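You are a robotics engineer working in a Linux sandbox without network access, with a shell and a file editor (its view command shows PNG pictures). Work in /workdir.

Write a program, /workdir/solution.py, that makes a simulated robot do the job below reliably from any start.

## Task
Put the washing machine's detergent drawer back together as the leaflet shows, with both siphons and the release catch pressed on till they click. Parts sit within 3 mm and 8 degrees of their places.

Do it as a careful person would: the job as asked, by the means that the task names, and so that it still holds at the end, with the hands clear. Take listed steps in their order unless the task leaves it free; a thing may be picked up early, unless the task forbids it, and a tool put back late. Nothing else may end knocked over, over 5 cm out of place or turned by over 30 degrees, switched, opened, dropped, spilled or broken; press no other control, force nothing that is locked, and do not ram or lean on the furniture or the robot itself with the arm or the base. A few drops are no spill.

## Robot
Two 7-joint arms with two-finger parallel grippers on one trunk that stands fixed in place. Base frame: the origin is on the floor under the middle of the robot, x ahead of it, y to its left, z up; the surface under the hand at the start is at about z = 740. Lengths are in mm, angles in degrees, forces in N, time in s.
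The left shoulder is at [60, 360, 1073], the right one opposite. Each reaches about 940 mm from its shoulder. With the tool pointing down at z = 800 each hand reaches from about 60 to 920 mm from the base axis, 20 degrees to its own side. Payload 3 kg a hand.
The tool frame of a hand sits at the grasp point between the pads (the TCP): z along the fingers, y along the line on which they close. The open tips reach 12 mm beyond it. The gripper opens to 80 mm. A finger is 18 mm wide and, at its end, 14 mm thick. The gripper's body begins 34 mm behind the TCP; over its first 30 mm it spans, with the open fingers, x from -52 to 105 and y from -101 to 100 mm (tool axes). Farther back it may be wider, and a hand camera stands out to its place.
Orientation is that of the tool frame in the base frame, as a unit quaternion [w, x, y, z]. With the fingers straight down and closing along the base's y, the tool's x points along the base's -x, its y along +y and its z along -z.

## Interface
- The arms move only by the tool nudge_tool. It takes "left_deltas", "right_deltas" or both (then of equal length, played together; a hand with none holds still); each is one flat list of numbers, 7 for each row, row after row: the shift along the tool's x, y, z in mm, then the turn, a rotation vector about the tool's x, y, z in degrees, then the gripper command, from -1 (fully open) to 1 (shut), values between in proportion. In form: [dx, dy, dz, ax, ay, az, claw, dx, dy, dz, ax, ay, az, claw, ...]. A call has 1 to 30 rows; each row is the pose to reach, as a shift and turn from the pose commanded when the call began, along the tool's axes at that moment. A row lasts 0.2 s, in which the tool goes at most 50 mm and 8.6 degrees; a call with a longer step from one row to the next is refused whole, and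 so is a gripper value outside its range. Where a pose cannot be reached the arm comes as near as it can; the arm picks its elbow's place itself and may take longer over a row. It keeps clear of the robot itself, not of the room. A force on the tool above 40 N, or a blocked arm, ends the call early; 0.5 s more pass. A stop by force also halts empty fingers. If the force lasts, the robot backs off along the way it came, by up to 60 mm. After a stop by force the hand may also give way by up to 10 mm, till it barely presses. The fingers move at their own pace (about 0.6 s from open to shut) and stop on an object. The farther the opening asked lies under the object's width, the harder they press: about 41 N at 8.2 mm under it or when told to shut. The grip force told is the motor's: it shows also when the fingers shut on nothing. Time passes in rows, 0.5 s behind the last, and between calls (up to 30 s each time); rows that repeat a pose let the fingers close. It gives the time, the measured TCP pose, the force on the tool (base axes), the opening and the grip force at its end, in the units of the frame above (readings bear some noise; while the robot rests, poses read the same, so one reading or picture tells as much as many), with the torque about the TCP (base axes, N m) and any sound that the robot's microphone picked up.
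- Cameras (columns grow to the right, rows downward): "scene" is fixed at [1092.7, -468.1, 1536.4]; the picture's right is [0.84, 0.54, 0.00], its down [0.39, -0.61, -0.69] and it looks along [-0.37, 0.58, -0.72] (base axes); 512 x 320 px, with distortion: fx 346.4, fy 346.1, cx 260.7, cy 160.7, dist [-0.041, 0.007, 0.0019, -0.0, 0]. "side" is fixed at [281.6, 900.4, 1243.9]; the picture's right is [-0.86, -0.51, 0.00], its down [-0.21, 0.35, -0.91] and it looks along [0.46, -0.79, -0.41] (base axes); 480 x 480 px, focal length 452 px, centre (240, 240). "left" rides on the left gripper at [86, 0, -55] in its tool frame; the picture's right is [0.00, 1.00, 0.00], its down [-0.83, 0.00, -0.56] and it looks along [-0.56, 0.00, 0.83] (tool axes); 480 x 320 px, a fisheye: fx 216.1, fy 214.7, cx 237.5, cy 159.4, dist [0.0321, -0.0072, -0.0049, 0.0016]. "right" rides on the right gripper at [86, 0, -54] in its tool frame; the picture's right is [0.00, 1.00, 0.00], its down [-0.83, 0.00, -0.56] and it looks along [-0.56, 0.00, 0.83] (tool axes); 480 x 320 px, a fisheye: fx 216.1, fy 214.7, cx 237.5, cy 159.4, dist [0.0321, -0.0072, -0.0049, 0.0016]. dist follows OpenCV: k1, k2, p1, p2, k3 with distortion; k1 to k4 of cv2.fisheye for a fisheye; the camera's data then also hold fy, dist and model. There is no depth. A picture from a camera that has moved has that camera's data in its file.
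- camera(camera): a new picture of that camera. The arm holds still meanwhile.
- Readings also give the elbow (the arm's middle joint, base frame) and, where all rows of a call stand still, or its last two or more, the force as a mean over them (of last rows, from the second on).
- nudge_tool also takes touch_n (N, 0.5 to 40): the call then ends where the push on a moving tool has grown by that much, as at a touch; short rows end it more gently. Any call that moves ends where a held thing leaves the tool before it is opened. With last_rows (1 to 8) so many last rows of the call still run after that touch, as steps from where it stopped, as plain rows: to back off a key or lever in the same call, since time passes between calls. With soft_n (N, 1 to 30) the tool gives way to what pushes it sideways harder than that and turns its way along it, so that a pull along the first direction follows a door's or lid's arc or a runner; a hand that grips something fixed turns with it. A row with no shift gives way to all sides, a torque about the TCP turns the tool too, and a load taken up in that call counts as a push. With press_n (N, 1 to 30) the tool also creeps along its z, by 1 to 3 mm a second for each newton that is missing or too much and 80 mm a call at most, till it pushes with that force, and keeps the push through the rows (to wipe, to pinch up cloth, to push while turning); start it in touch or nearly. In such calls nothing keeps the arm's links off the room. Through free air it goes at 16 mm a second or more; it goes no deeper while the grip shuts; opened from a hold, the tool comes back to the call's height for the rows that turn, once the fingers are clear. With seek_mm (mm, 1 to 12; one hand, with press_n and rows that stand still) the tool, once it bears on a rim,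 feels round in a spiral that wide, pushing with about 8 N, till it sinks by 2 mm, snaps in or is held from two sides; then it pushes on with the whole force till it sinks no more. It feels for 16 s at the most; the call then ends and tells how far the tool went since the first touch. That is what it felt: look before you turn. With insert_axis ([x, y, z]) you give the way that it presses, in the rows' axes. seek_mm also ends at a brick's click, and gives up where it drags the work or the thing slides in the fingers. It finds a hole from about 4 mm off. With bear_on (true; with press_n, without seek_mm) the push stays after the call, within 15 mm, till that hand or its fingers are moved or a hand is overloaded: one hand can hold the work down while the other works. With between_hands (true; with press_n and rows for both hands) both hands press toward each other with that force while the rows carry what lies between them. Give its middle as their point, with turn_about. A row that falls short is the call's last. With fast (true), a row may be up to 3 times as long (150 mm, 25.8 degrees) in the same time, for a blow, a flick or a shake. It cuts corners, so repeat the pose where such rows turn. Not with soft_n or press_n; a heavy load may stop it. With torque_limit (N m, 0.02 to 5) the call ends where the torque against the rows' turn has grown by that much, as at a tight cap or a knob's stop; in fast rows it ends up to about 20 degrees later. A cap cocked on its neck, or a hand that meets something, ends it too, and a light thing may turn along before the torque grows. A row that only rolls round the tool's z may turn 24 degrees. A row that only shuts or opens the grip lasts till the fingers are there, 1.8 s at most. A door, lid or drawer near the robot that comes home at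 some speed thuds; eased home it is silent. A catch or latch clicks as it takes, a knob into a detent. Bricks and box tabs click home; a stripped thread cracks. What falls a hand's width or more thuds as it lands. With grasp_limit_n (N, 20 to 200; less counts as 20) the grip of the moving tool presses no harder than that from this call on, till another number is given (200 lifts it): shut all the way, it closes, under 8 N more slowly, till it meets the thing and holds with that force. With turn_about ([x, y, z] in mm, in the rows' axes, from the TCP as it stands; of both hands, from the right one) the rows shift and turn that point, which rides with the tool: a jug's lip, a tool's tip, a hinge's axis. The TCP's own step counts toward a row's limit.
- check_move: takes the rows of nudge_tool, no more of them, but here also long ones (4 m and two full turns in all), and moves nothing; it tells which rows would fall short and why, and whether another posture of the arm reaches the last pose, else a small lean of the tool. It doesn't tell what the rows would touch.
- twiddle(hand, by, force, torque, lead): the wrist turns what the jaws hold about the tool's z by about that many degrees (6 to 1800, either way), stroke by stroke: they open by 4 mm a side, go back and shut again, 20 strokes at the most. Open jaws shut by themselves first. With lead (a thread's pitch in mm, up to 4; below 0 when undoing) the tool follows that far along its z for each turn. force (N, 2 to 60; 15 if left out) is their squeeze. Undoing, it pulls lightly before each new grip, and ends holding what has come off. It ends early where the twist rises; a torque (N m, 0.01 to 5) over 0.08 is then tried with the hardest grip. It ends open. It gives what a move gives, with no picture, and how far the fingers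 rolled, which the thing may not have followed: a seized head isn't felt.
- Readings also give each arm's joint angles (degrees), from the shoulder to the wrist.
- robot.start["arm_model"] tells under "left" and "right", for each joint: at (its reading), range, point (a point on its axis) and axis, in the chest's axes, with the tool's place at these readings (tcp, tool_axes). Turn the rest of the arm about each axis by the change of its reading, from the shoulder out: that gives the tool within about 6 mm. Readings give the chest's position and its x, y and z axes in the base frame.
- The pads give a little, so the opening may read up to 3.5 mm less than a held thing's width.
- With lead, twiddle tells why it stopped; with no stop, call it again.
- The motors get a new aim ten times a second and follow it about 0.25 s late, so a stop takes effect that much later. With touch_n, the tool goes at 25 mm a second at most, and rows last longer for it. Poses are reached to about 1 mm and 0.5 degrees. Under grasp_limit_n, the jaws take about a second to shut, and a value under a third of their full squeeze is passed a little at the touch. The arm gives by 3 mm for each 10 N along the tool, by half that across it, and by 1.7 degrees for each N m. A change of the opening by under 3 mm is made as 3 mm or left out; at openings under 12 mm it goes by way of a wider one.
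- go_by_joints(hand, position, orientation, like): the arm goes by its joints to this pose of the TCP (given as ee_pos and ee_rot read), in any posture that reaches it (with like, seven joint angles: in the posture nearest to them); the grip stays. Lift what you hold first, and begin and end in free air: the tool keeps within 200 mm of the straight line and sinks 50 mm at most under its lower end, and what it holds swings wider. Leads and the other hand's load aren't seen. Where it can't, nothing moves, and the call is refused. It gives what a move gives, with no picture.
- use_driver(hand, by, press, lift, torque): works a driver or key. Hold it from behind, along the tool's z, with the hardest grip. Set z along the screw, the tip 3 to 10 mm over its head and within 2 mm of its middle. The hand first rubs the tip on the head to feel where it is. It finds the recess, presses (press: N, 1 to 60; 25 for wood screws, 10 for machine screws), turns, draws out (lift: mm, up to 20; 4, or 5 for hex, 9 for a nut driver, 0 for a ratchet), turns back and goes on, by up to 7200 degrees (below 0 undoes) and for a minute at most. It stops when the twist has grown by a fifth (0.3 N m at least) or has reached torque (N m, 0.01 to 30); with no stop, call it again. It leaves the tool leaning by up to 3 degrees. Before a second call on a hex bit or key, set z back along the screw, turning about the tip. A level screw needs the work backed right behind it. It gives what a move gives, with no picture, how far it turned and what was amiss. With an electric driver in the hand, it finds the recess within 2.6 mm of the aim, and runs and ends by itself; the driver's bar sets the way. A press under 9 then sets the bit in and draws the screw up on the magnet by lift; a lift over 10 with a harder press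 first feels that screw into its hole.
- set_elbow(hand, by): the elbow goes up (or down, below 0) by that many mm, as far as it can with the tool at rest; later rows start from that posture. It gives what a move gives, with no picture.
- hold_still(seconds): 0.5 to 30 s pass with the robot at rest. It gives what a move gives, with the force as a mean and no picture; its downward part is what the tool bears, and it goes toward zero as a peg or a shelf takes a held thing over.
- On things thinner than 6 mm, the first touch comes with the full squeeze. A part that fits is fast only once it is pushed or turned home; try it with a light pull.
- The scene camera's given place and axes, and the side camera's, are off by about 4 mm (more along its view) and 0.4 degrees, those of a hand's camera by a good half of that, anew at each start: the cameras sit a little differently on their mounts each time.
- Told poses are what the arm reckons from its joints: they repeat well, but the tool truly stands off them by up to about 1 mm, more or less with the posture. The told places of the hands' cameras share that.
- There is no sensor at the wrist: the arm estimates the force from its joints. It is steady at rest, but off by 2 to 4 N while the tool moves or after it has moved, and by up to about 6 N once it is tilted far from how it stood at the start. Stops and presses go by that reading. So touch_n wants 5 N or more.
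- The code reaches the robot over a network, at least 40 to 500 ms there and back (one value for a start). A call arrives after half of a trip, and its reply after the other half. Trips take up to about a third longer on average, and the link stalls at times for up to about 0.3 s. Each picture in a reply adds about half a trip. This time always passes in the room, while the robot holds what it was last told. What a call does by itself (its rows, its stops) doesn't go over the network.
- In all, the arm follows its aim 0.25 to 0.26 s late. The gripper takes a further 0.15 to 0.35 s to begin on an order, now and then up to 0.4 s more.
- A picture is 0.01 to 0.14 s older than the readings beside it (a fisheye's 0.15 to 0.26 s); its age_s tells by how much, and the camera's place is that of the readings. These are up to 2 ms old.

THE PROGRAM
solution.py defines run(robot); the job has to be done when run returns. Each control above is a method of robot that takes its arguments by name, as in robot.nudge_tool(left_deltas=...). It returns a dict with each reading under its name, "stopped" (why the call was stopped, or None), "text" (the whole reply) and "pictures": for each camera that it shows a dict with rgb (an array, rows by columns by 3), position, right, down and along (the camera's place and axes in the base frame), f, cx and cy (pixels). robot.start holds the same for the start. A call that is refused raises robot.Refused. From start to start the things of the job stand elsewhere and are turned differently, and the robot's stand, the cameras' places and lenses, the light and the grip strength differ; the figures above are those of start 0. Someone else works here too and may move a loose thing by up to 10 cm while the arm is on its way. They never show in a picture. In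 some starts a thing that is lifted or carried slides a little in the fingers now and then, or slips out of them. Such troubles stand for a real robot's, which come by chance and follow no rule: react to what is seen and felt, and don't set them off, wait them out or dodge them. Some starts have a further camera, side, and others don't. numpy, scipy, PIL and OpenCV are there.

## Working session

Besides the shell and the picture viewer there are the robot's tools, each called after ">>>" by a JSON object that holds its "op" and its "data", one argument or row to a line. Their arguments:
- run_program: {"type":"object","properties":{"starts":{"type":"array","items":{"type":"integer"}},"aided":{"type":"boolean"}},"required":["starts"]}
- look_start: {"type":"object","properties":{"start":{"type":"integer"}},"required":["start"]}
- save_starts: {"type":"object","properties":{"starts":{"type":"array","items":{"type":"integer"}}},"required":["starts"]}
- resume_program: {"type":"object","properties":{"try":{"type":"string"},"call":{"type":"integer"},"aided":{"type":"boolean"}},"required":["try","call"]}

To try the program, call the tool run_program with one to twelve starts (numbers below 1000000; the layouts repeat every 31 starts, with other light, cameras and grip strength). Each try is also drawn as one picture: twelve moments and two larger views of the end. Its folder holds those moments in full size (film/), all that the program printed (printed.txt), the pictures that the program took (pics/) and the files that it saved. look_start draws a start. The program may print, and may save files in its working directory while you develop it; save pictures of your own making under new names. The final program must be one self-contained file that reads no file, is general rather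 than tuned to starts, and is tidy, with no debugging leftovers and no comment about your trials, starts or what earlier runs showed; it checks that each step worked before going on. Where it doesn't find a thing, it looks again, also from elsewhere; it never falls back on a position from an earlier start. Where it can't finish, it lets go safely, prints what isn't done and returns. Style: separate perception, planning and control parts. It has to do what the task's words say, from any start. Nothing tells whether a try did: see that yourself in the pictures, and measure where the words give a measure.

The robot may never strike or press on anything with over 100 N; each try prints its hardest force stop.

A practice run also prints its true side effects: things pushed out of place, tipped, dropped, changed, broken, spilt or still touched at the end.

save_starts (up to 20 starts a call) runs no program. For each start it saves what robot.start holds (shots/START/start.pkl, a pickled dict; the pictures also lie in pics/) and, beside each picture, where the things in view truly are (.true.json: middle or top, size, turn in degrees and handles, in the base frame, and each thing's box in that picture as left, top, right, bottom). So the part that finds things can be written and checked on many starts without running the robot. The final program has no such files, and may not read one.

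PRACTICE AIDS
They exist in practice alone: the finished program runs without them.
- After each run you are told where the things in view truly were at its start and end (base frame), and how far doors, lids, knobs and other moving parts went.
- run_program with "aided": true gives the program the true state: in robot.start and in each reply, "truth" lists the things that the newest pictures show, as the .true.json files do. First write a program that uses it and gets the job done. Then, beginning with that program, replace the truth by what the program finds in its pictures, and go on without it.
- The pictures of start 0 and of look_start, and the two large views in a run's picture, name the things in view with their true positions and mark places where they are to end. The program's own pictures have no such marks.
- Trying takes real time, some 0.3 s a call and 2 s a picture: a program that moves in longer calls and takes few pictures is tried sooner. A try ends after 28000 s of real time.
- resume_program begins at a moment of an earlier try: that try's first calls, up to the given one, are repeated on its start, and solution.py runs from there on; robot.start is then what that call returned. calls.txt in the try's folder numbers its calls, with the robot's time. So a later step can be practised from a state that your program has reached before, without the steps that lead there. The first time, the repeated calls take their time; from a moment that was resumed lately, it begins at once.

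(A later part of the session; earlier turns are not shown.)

View /workdir/tmp/sa.png

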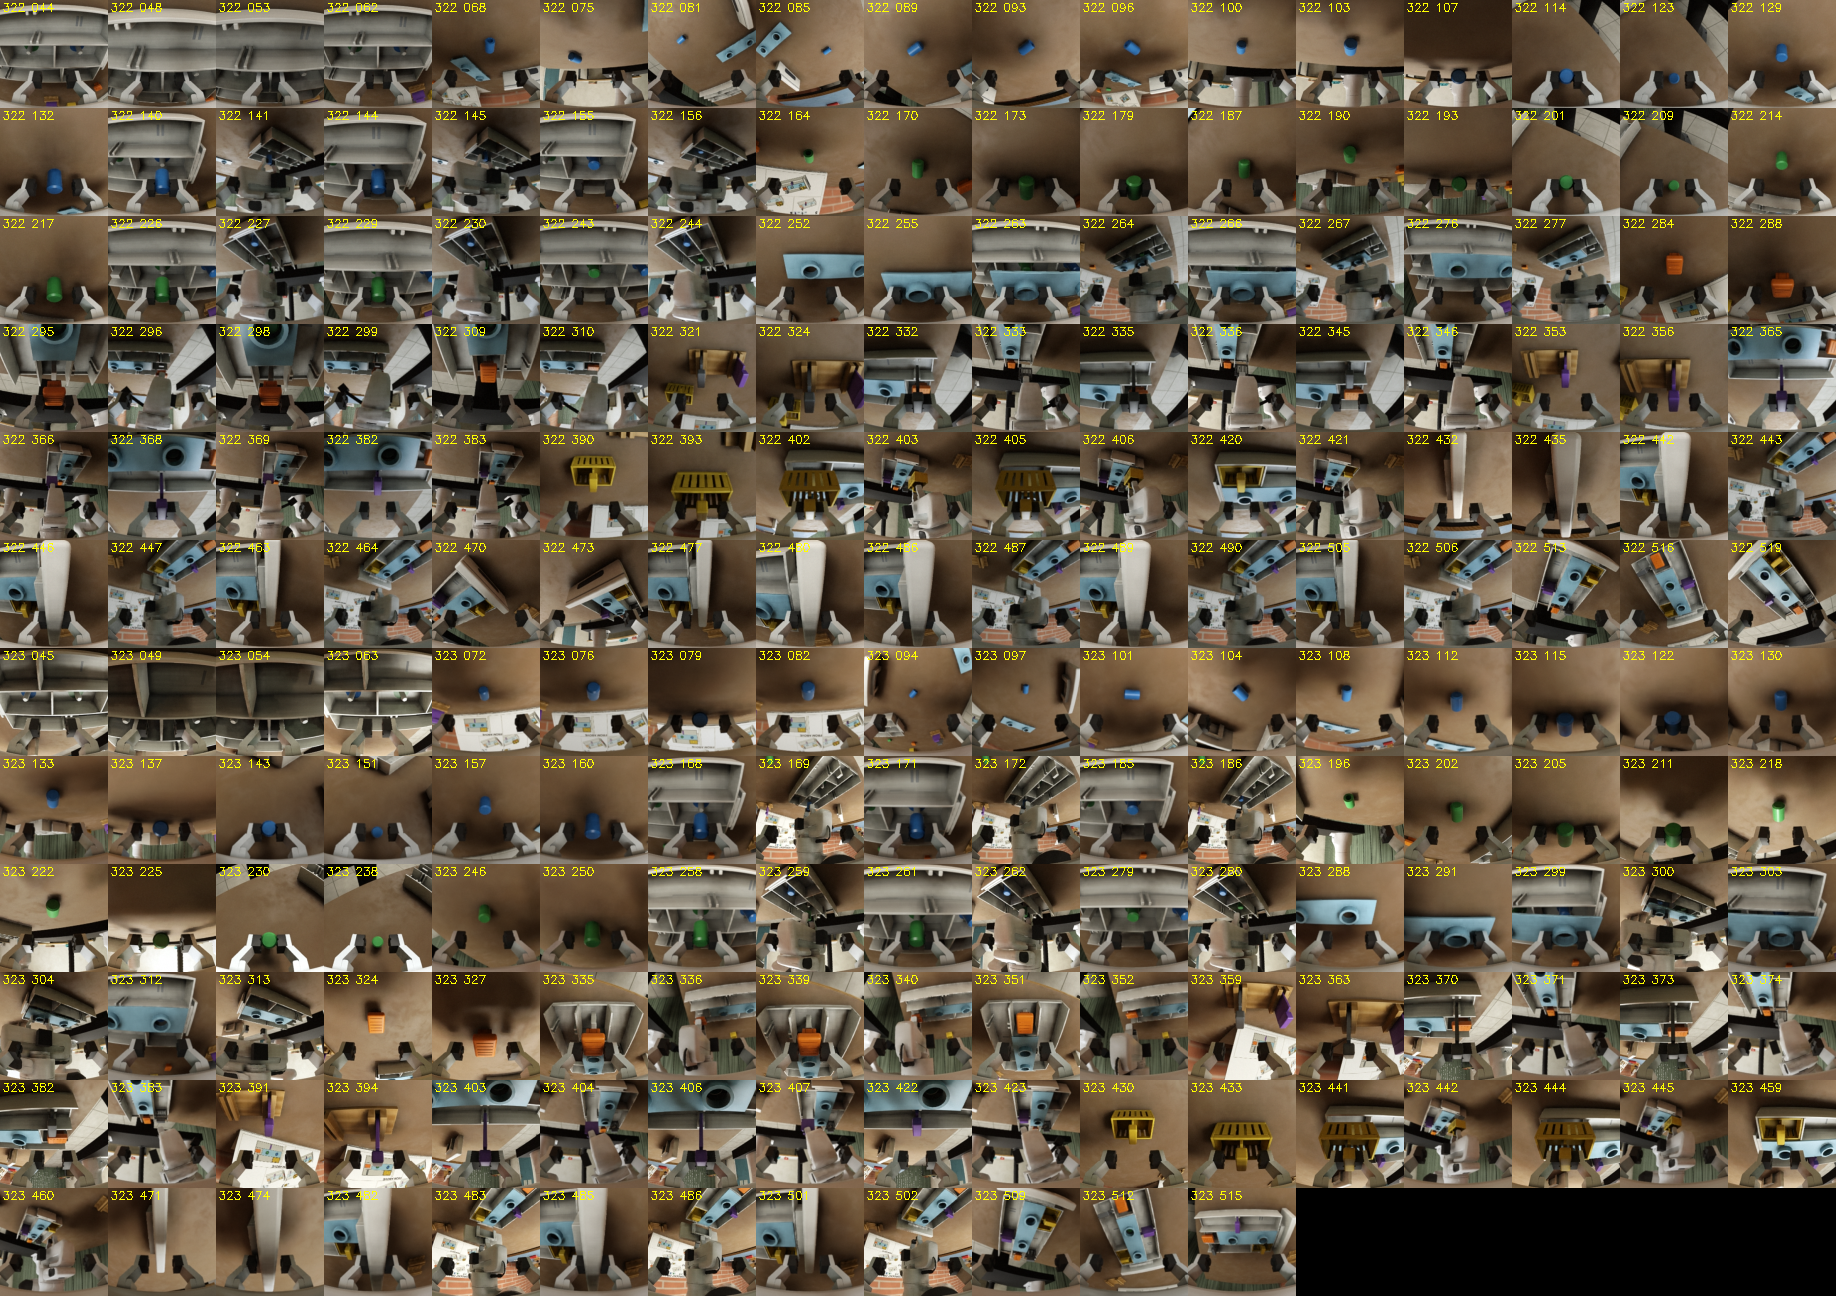

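View /workdir/tmp/sb.png

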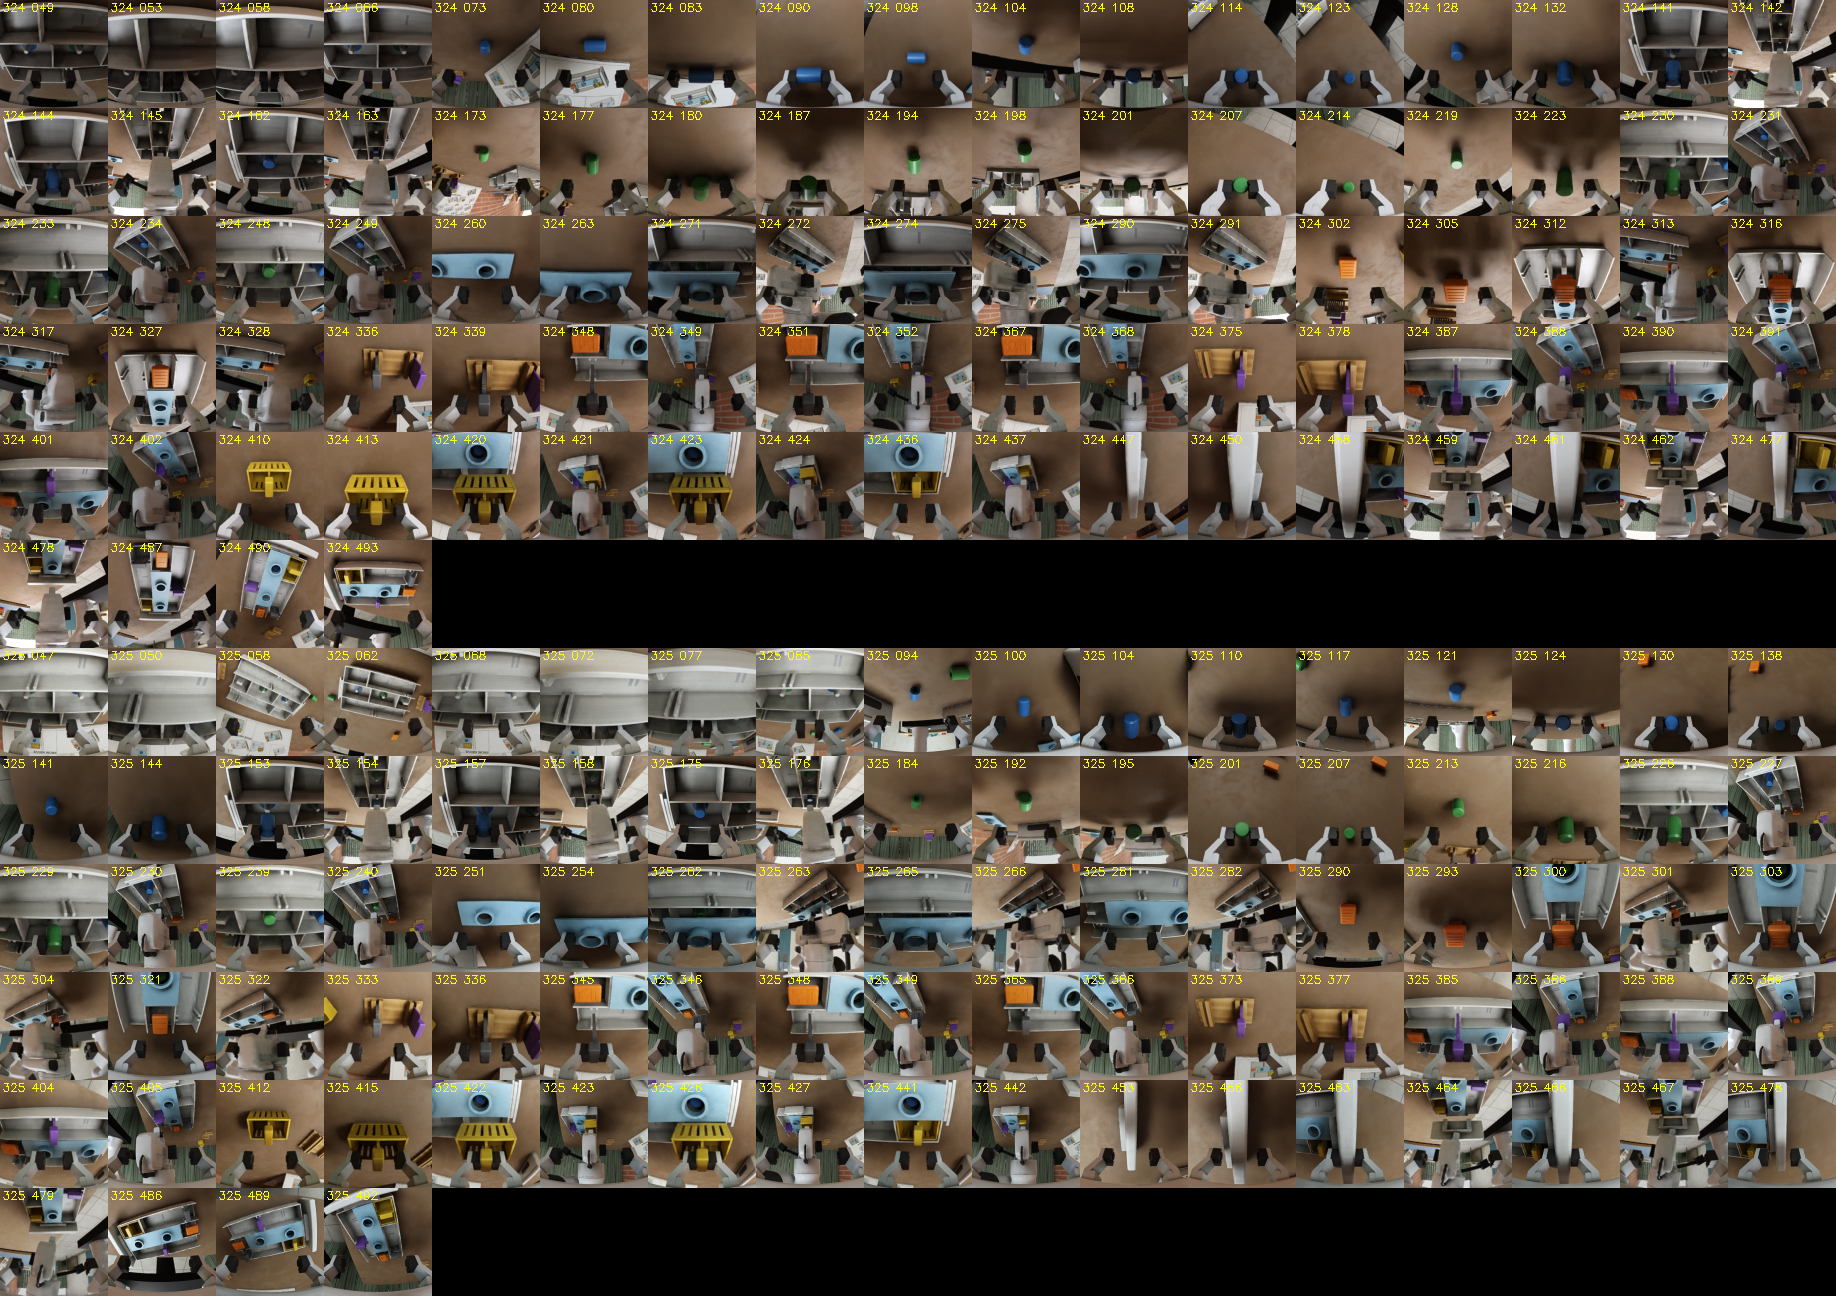

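View /workdir/tmp/sc.png

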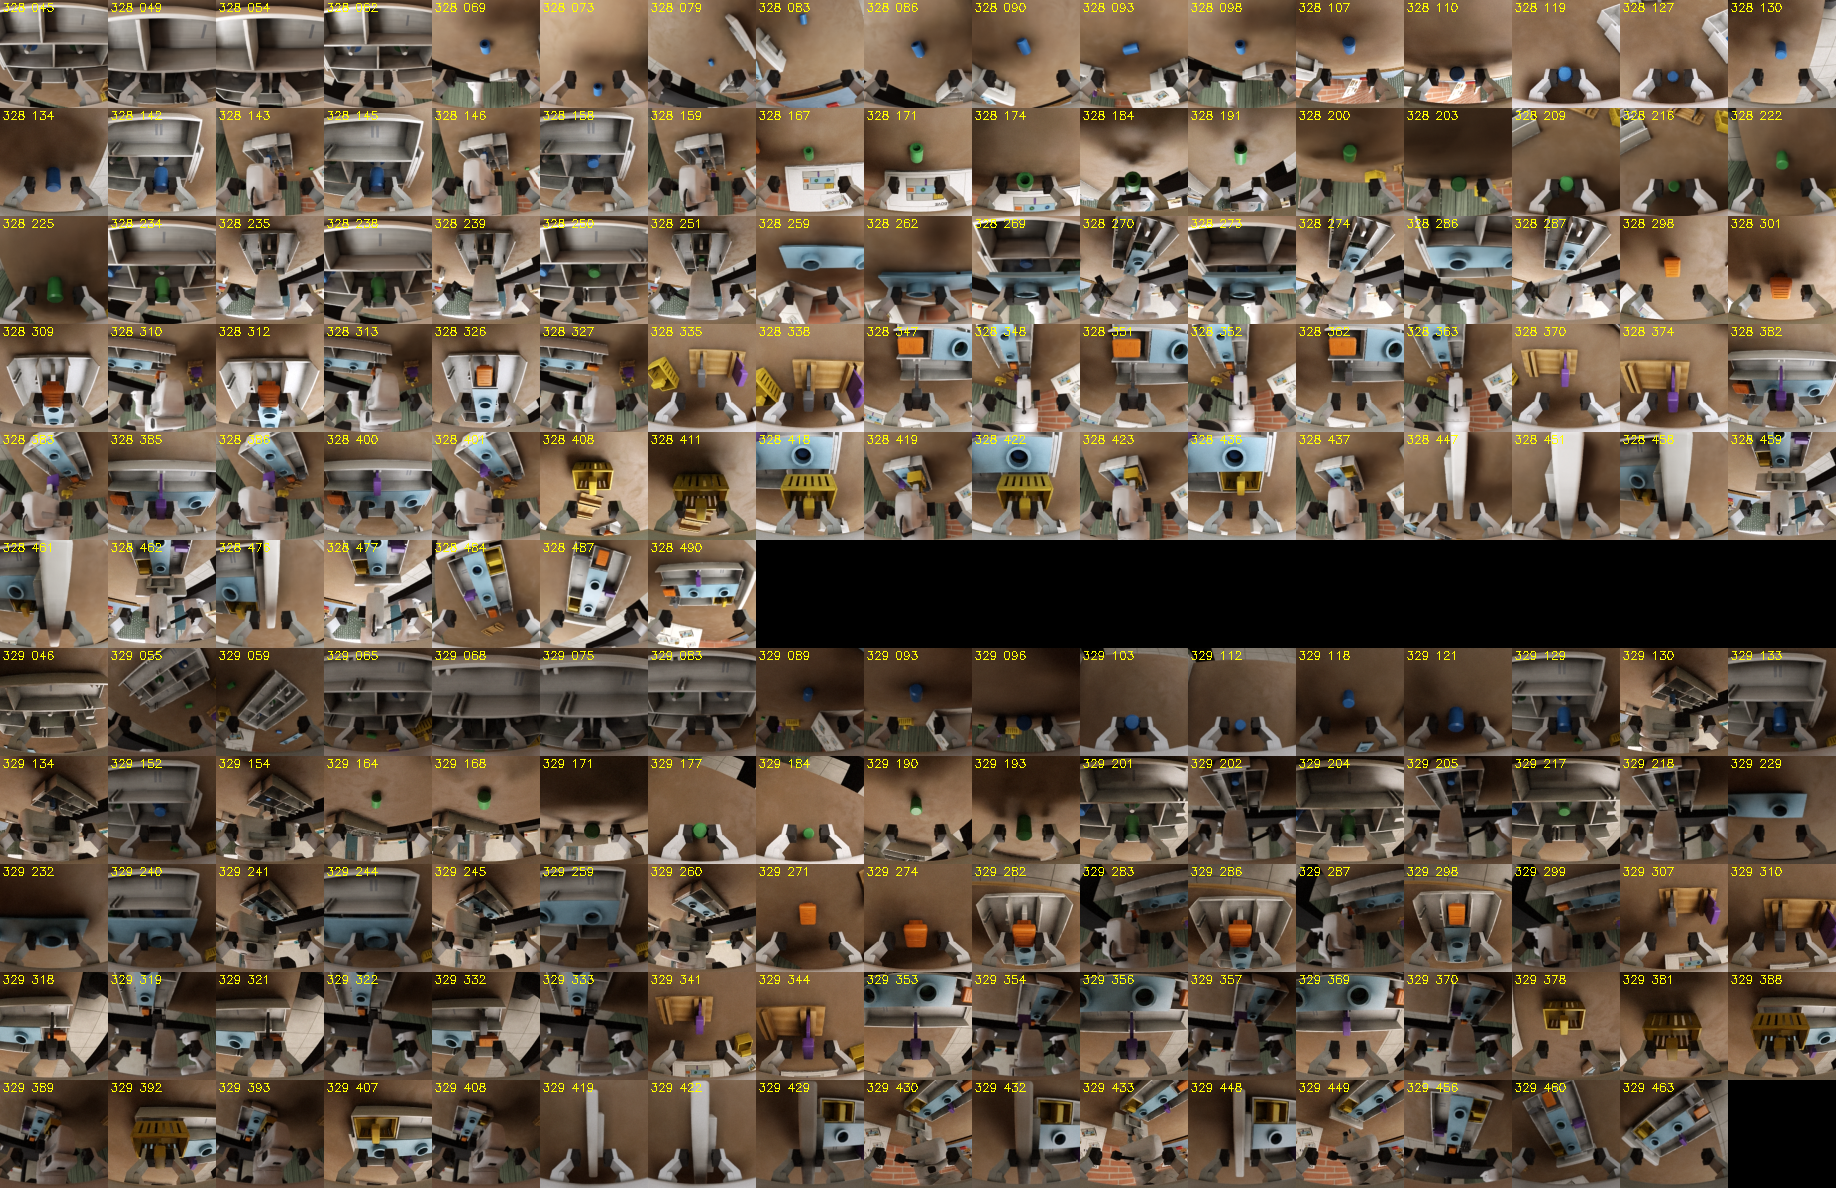

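View /workdir/tmp/sd.png

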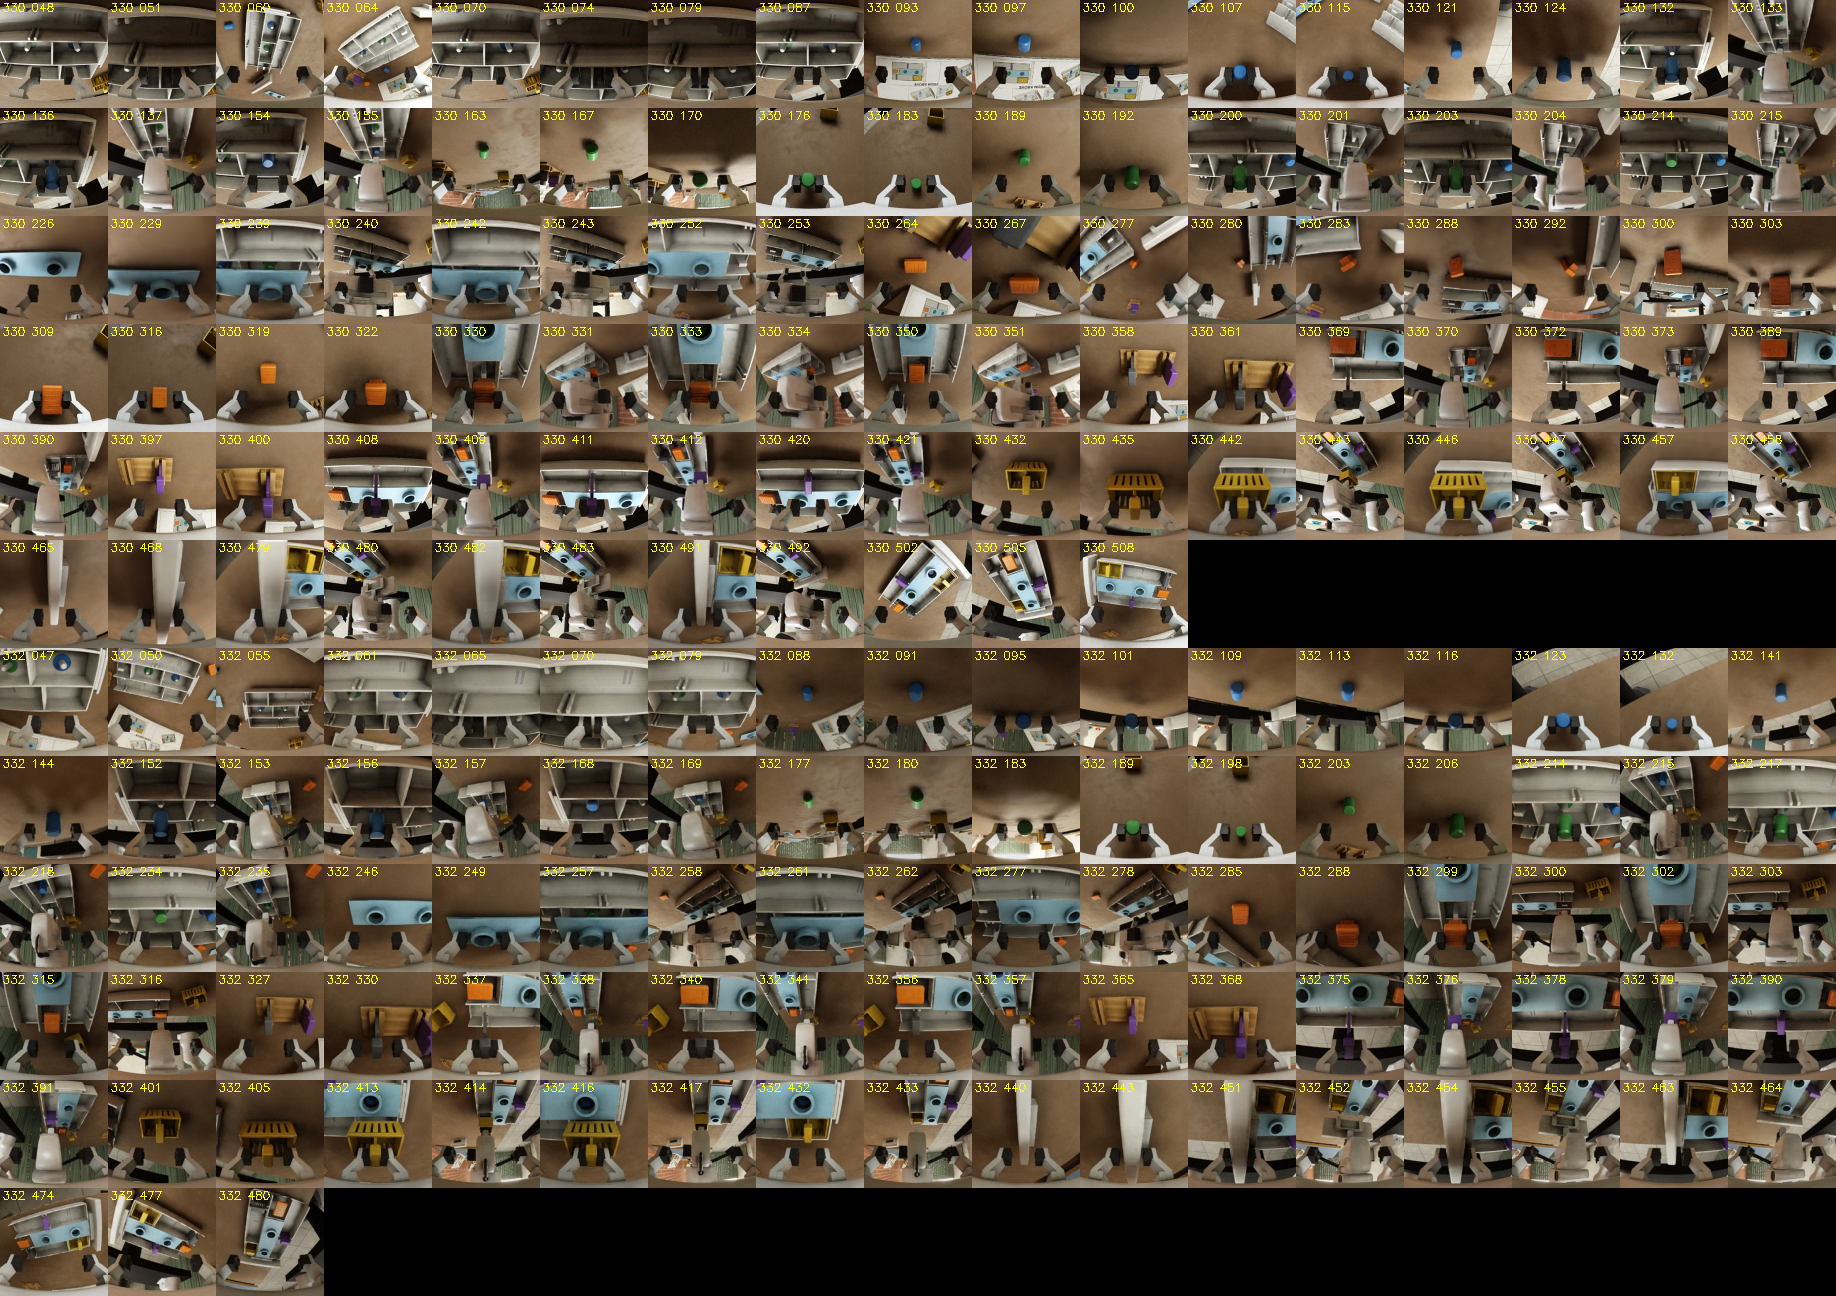

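```bash
cd /workdir && for r in $(ls runs | cut -d_ -f1 | sort -u); do n=$(ls -d runs/${r}_* | wc -l); l=$(ls runs/${r}_*/log.txt 2>/dev/null | wc -l); d=$(grep -l "^DROP=" runs/${r}_*/solution.py 2>/dev/null | wc -l); k=$(grep -l "slipped out" runs/${r}_*/log.txt 2>/dev/null | wc -l); [ $n -ge 6 ] && echo "run $r tries $n logs $l forced-drop $d with-slips $k"; done; for f in 10_things.py 40_planner.py 50_rig.py 60_job.py; do echo "== $f"; diff src_bak_ctx9/$f src/$f | cut -c1-150; done; echo; sed -n 38,54p runs/032_start329/calls.txt; ls runs/032_start329/pics | grep -E "^0(46|55|59).*png"
```

```text
run 011 tries 11 logs 11 forced-drop 0 with-slips 0
run 014 tries 12 logs 12 forced-drop 0 with-slips 4
run 016 tries 12 logs 12 forced-drop 12 with-slips 12
run 017 tries 12 logs 12 forced-drop 12 with-slips 12
run 018 tries 12 logs 12 forced-drop 0 with-slips 3
run 019 tries 12 logs 12 forced-drop 0 with-slips 6
run 020 tries 12 logs 12 forced-drop 0 with-slips 4
run 021 tries 6 logs 6 forced-drop 0 with-slips 2
run 022 tries 12 logs 0 forced-drop 0 with-slips 0
run 023 tries 12 logs 12 forced-drop 0 with-slips 3
run 024 tries 12 logs 12 forced-drop 0 with-slips 3
run 025 tries 12 logs 12 forced-drop 0 with-slips 3
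run 026 tries 8 logs 8 forced-drop 8 with-slips 8
run 027 tries 12 logs 12 forced-drop 12 with-slips 12
run 028 tries 12 logs 12 forced-drop 0 with-slips 1
run 029 tries 12 logs 12 forced-drop 12 with-slips 12
run 030 tries 12 logs 12 forced-drop 12 with-slips 12
run 031 tries 6 logs 6 forced-drop 6 with-slips 6
run 032 tries 12 logs 0 forced-drop 0 with-slips 0
== 10_things.py
37a38,42
> # Points on the sieve's rims along its y, and on its rims and bars along its z.
> SIEVE_LINES = ([*itertools.product([0], range(-18, 19, 9), [0]), (0, -19, 43), (0, 19, 43),
>                 *itertools.product((-6, 6), (-10, 0, 10), (43, 57))],
>                [*itertools.product([0], np.linspace(-22.5, 22.5, 6), range(5, 38, 8)),
>                 *itertools.product((-6, 6), (-16, 16), [50])])
46c51
< SLOT_FLOOR = 6.0
---
> SHELL_FLOOR, SLOT_FLOOR = 4.0, 6.0
96c101
<             forward = X if axis is Z else -Z
---
>             forward = np.cross(Y, axis) if axis[2] else -Z
146c151,153
<     return Thing(name, PLATE, tint, (-Z, (1, 0, -0.093)), 2, pinches, seat, 36.3, stands=False)
---
>     lying = unit((1, 0, -0.093))
>     pinches.append(((-0.6, 0, 28.5), np.cross(lying, Y), 58, 10))
>     return Thing(name, PLATE, tint, (-Z, lying), 2, pinches, seat, 36.3, stands=False)
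== 40_planner.py
== 50_rig.py
== 60_job.py
140,142c140,142
<         """Looks in the shell for a plate of the shell's own tint. Returns whether it was found."""
<         scene, tint = self.scene, part.tint
<         if part.shape is not PLATE or tint != scene.shell.tint or scene.shell.pose is None:
---
>         """Looks in the shell for the sieve, whose tint does not stand out there. Returns whether it was found."""
>         scene = self.scene
>         if part.name != "sieve" or scene.shell.pose is None:
144,150c144,148
<         views = self.look_around(scene.shell.middle, 100, (270, 330), (62, 72), 3)
<         part.tint = Shade(heading(scene.shell.pose[:3, 0]))
<         try:
<             return any(scene.scrutinise(part, self.look_around(place, 14, (180, 220, 270), (45, 58, 70), 3), place)
<                        for place in scene.sightings(part, views, scene.shell.middle, 130, (14, 26)))
<         finally:
<             part.tint = tint
---
>         views = self.look_around(scene.shell.middle, 100, (270, 330), (62, 72), 5)
>         places = scene.traces(views)
>         for place in places:
>             views += self.look_around(place, 20, (180, 220, 270), (50, 62, 74), 5)
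>         return scene.make_out(part, views, places)
435c433,434
<         """Repeats a step till it has done its work. Returns whether it has."""
---
>         """Repeats a step till it has done its work, or keeps failing in the same way. Returns whether it is done."""
>         repeats = 0
437c436
<             if done():
---
>             if done() or repeats > 3:
440a440
>                 repeats = 0
442c442
<                 self.trouble = trouble
---
>                 repeats, self.trouble = repeats + 1 if str(trouble) == self.trouble else 0, str(trouble)

38 75.9 s camera
39 78.4 s nudge_tool
40 81.5 s go_by_joints
41 82.5 s nudge_tool
42 86.0 s go_by_joints
43 86.9 s nudge_tool
44 87.2 s camera
45 92.6 s go_by_joints
46 93.6 s nudge_tool
47 93.8 s camera
48 100.1 s nudge_tool
49 104.3 s go_by_joints
50 105.9 s nudge_tool
51 106.1 s camera
52 108.2 s nudge_tool
53 110.7 s nudge_tool
54 111.0 s camera
046_right.png
055_left.png
059_left.png
```

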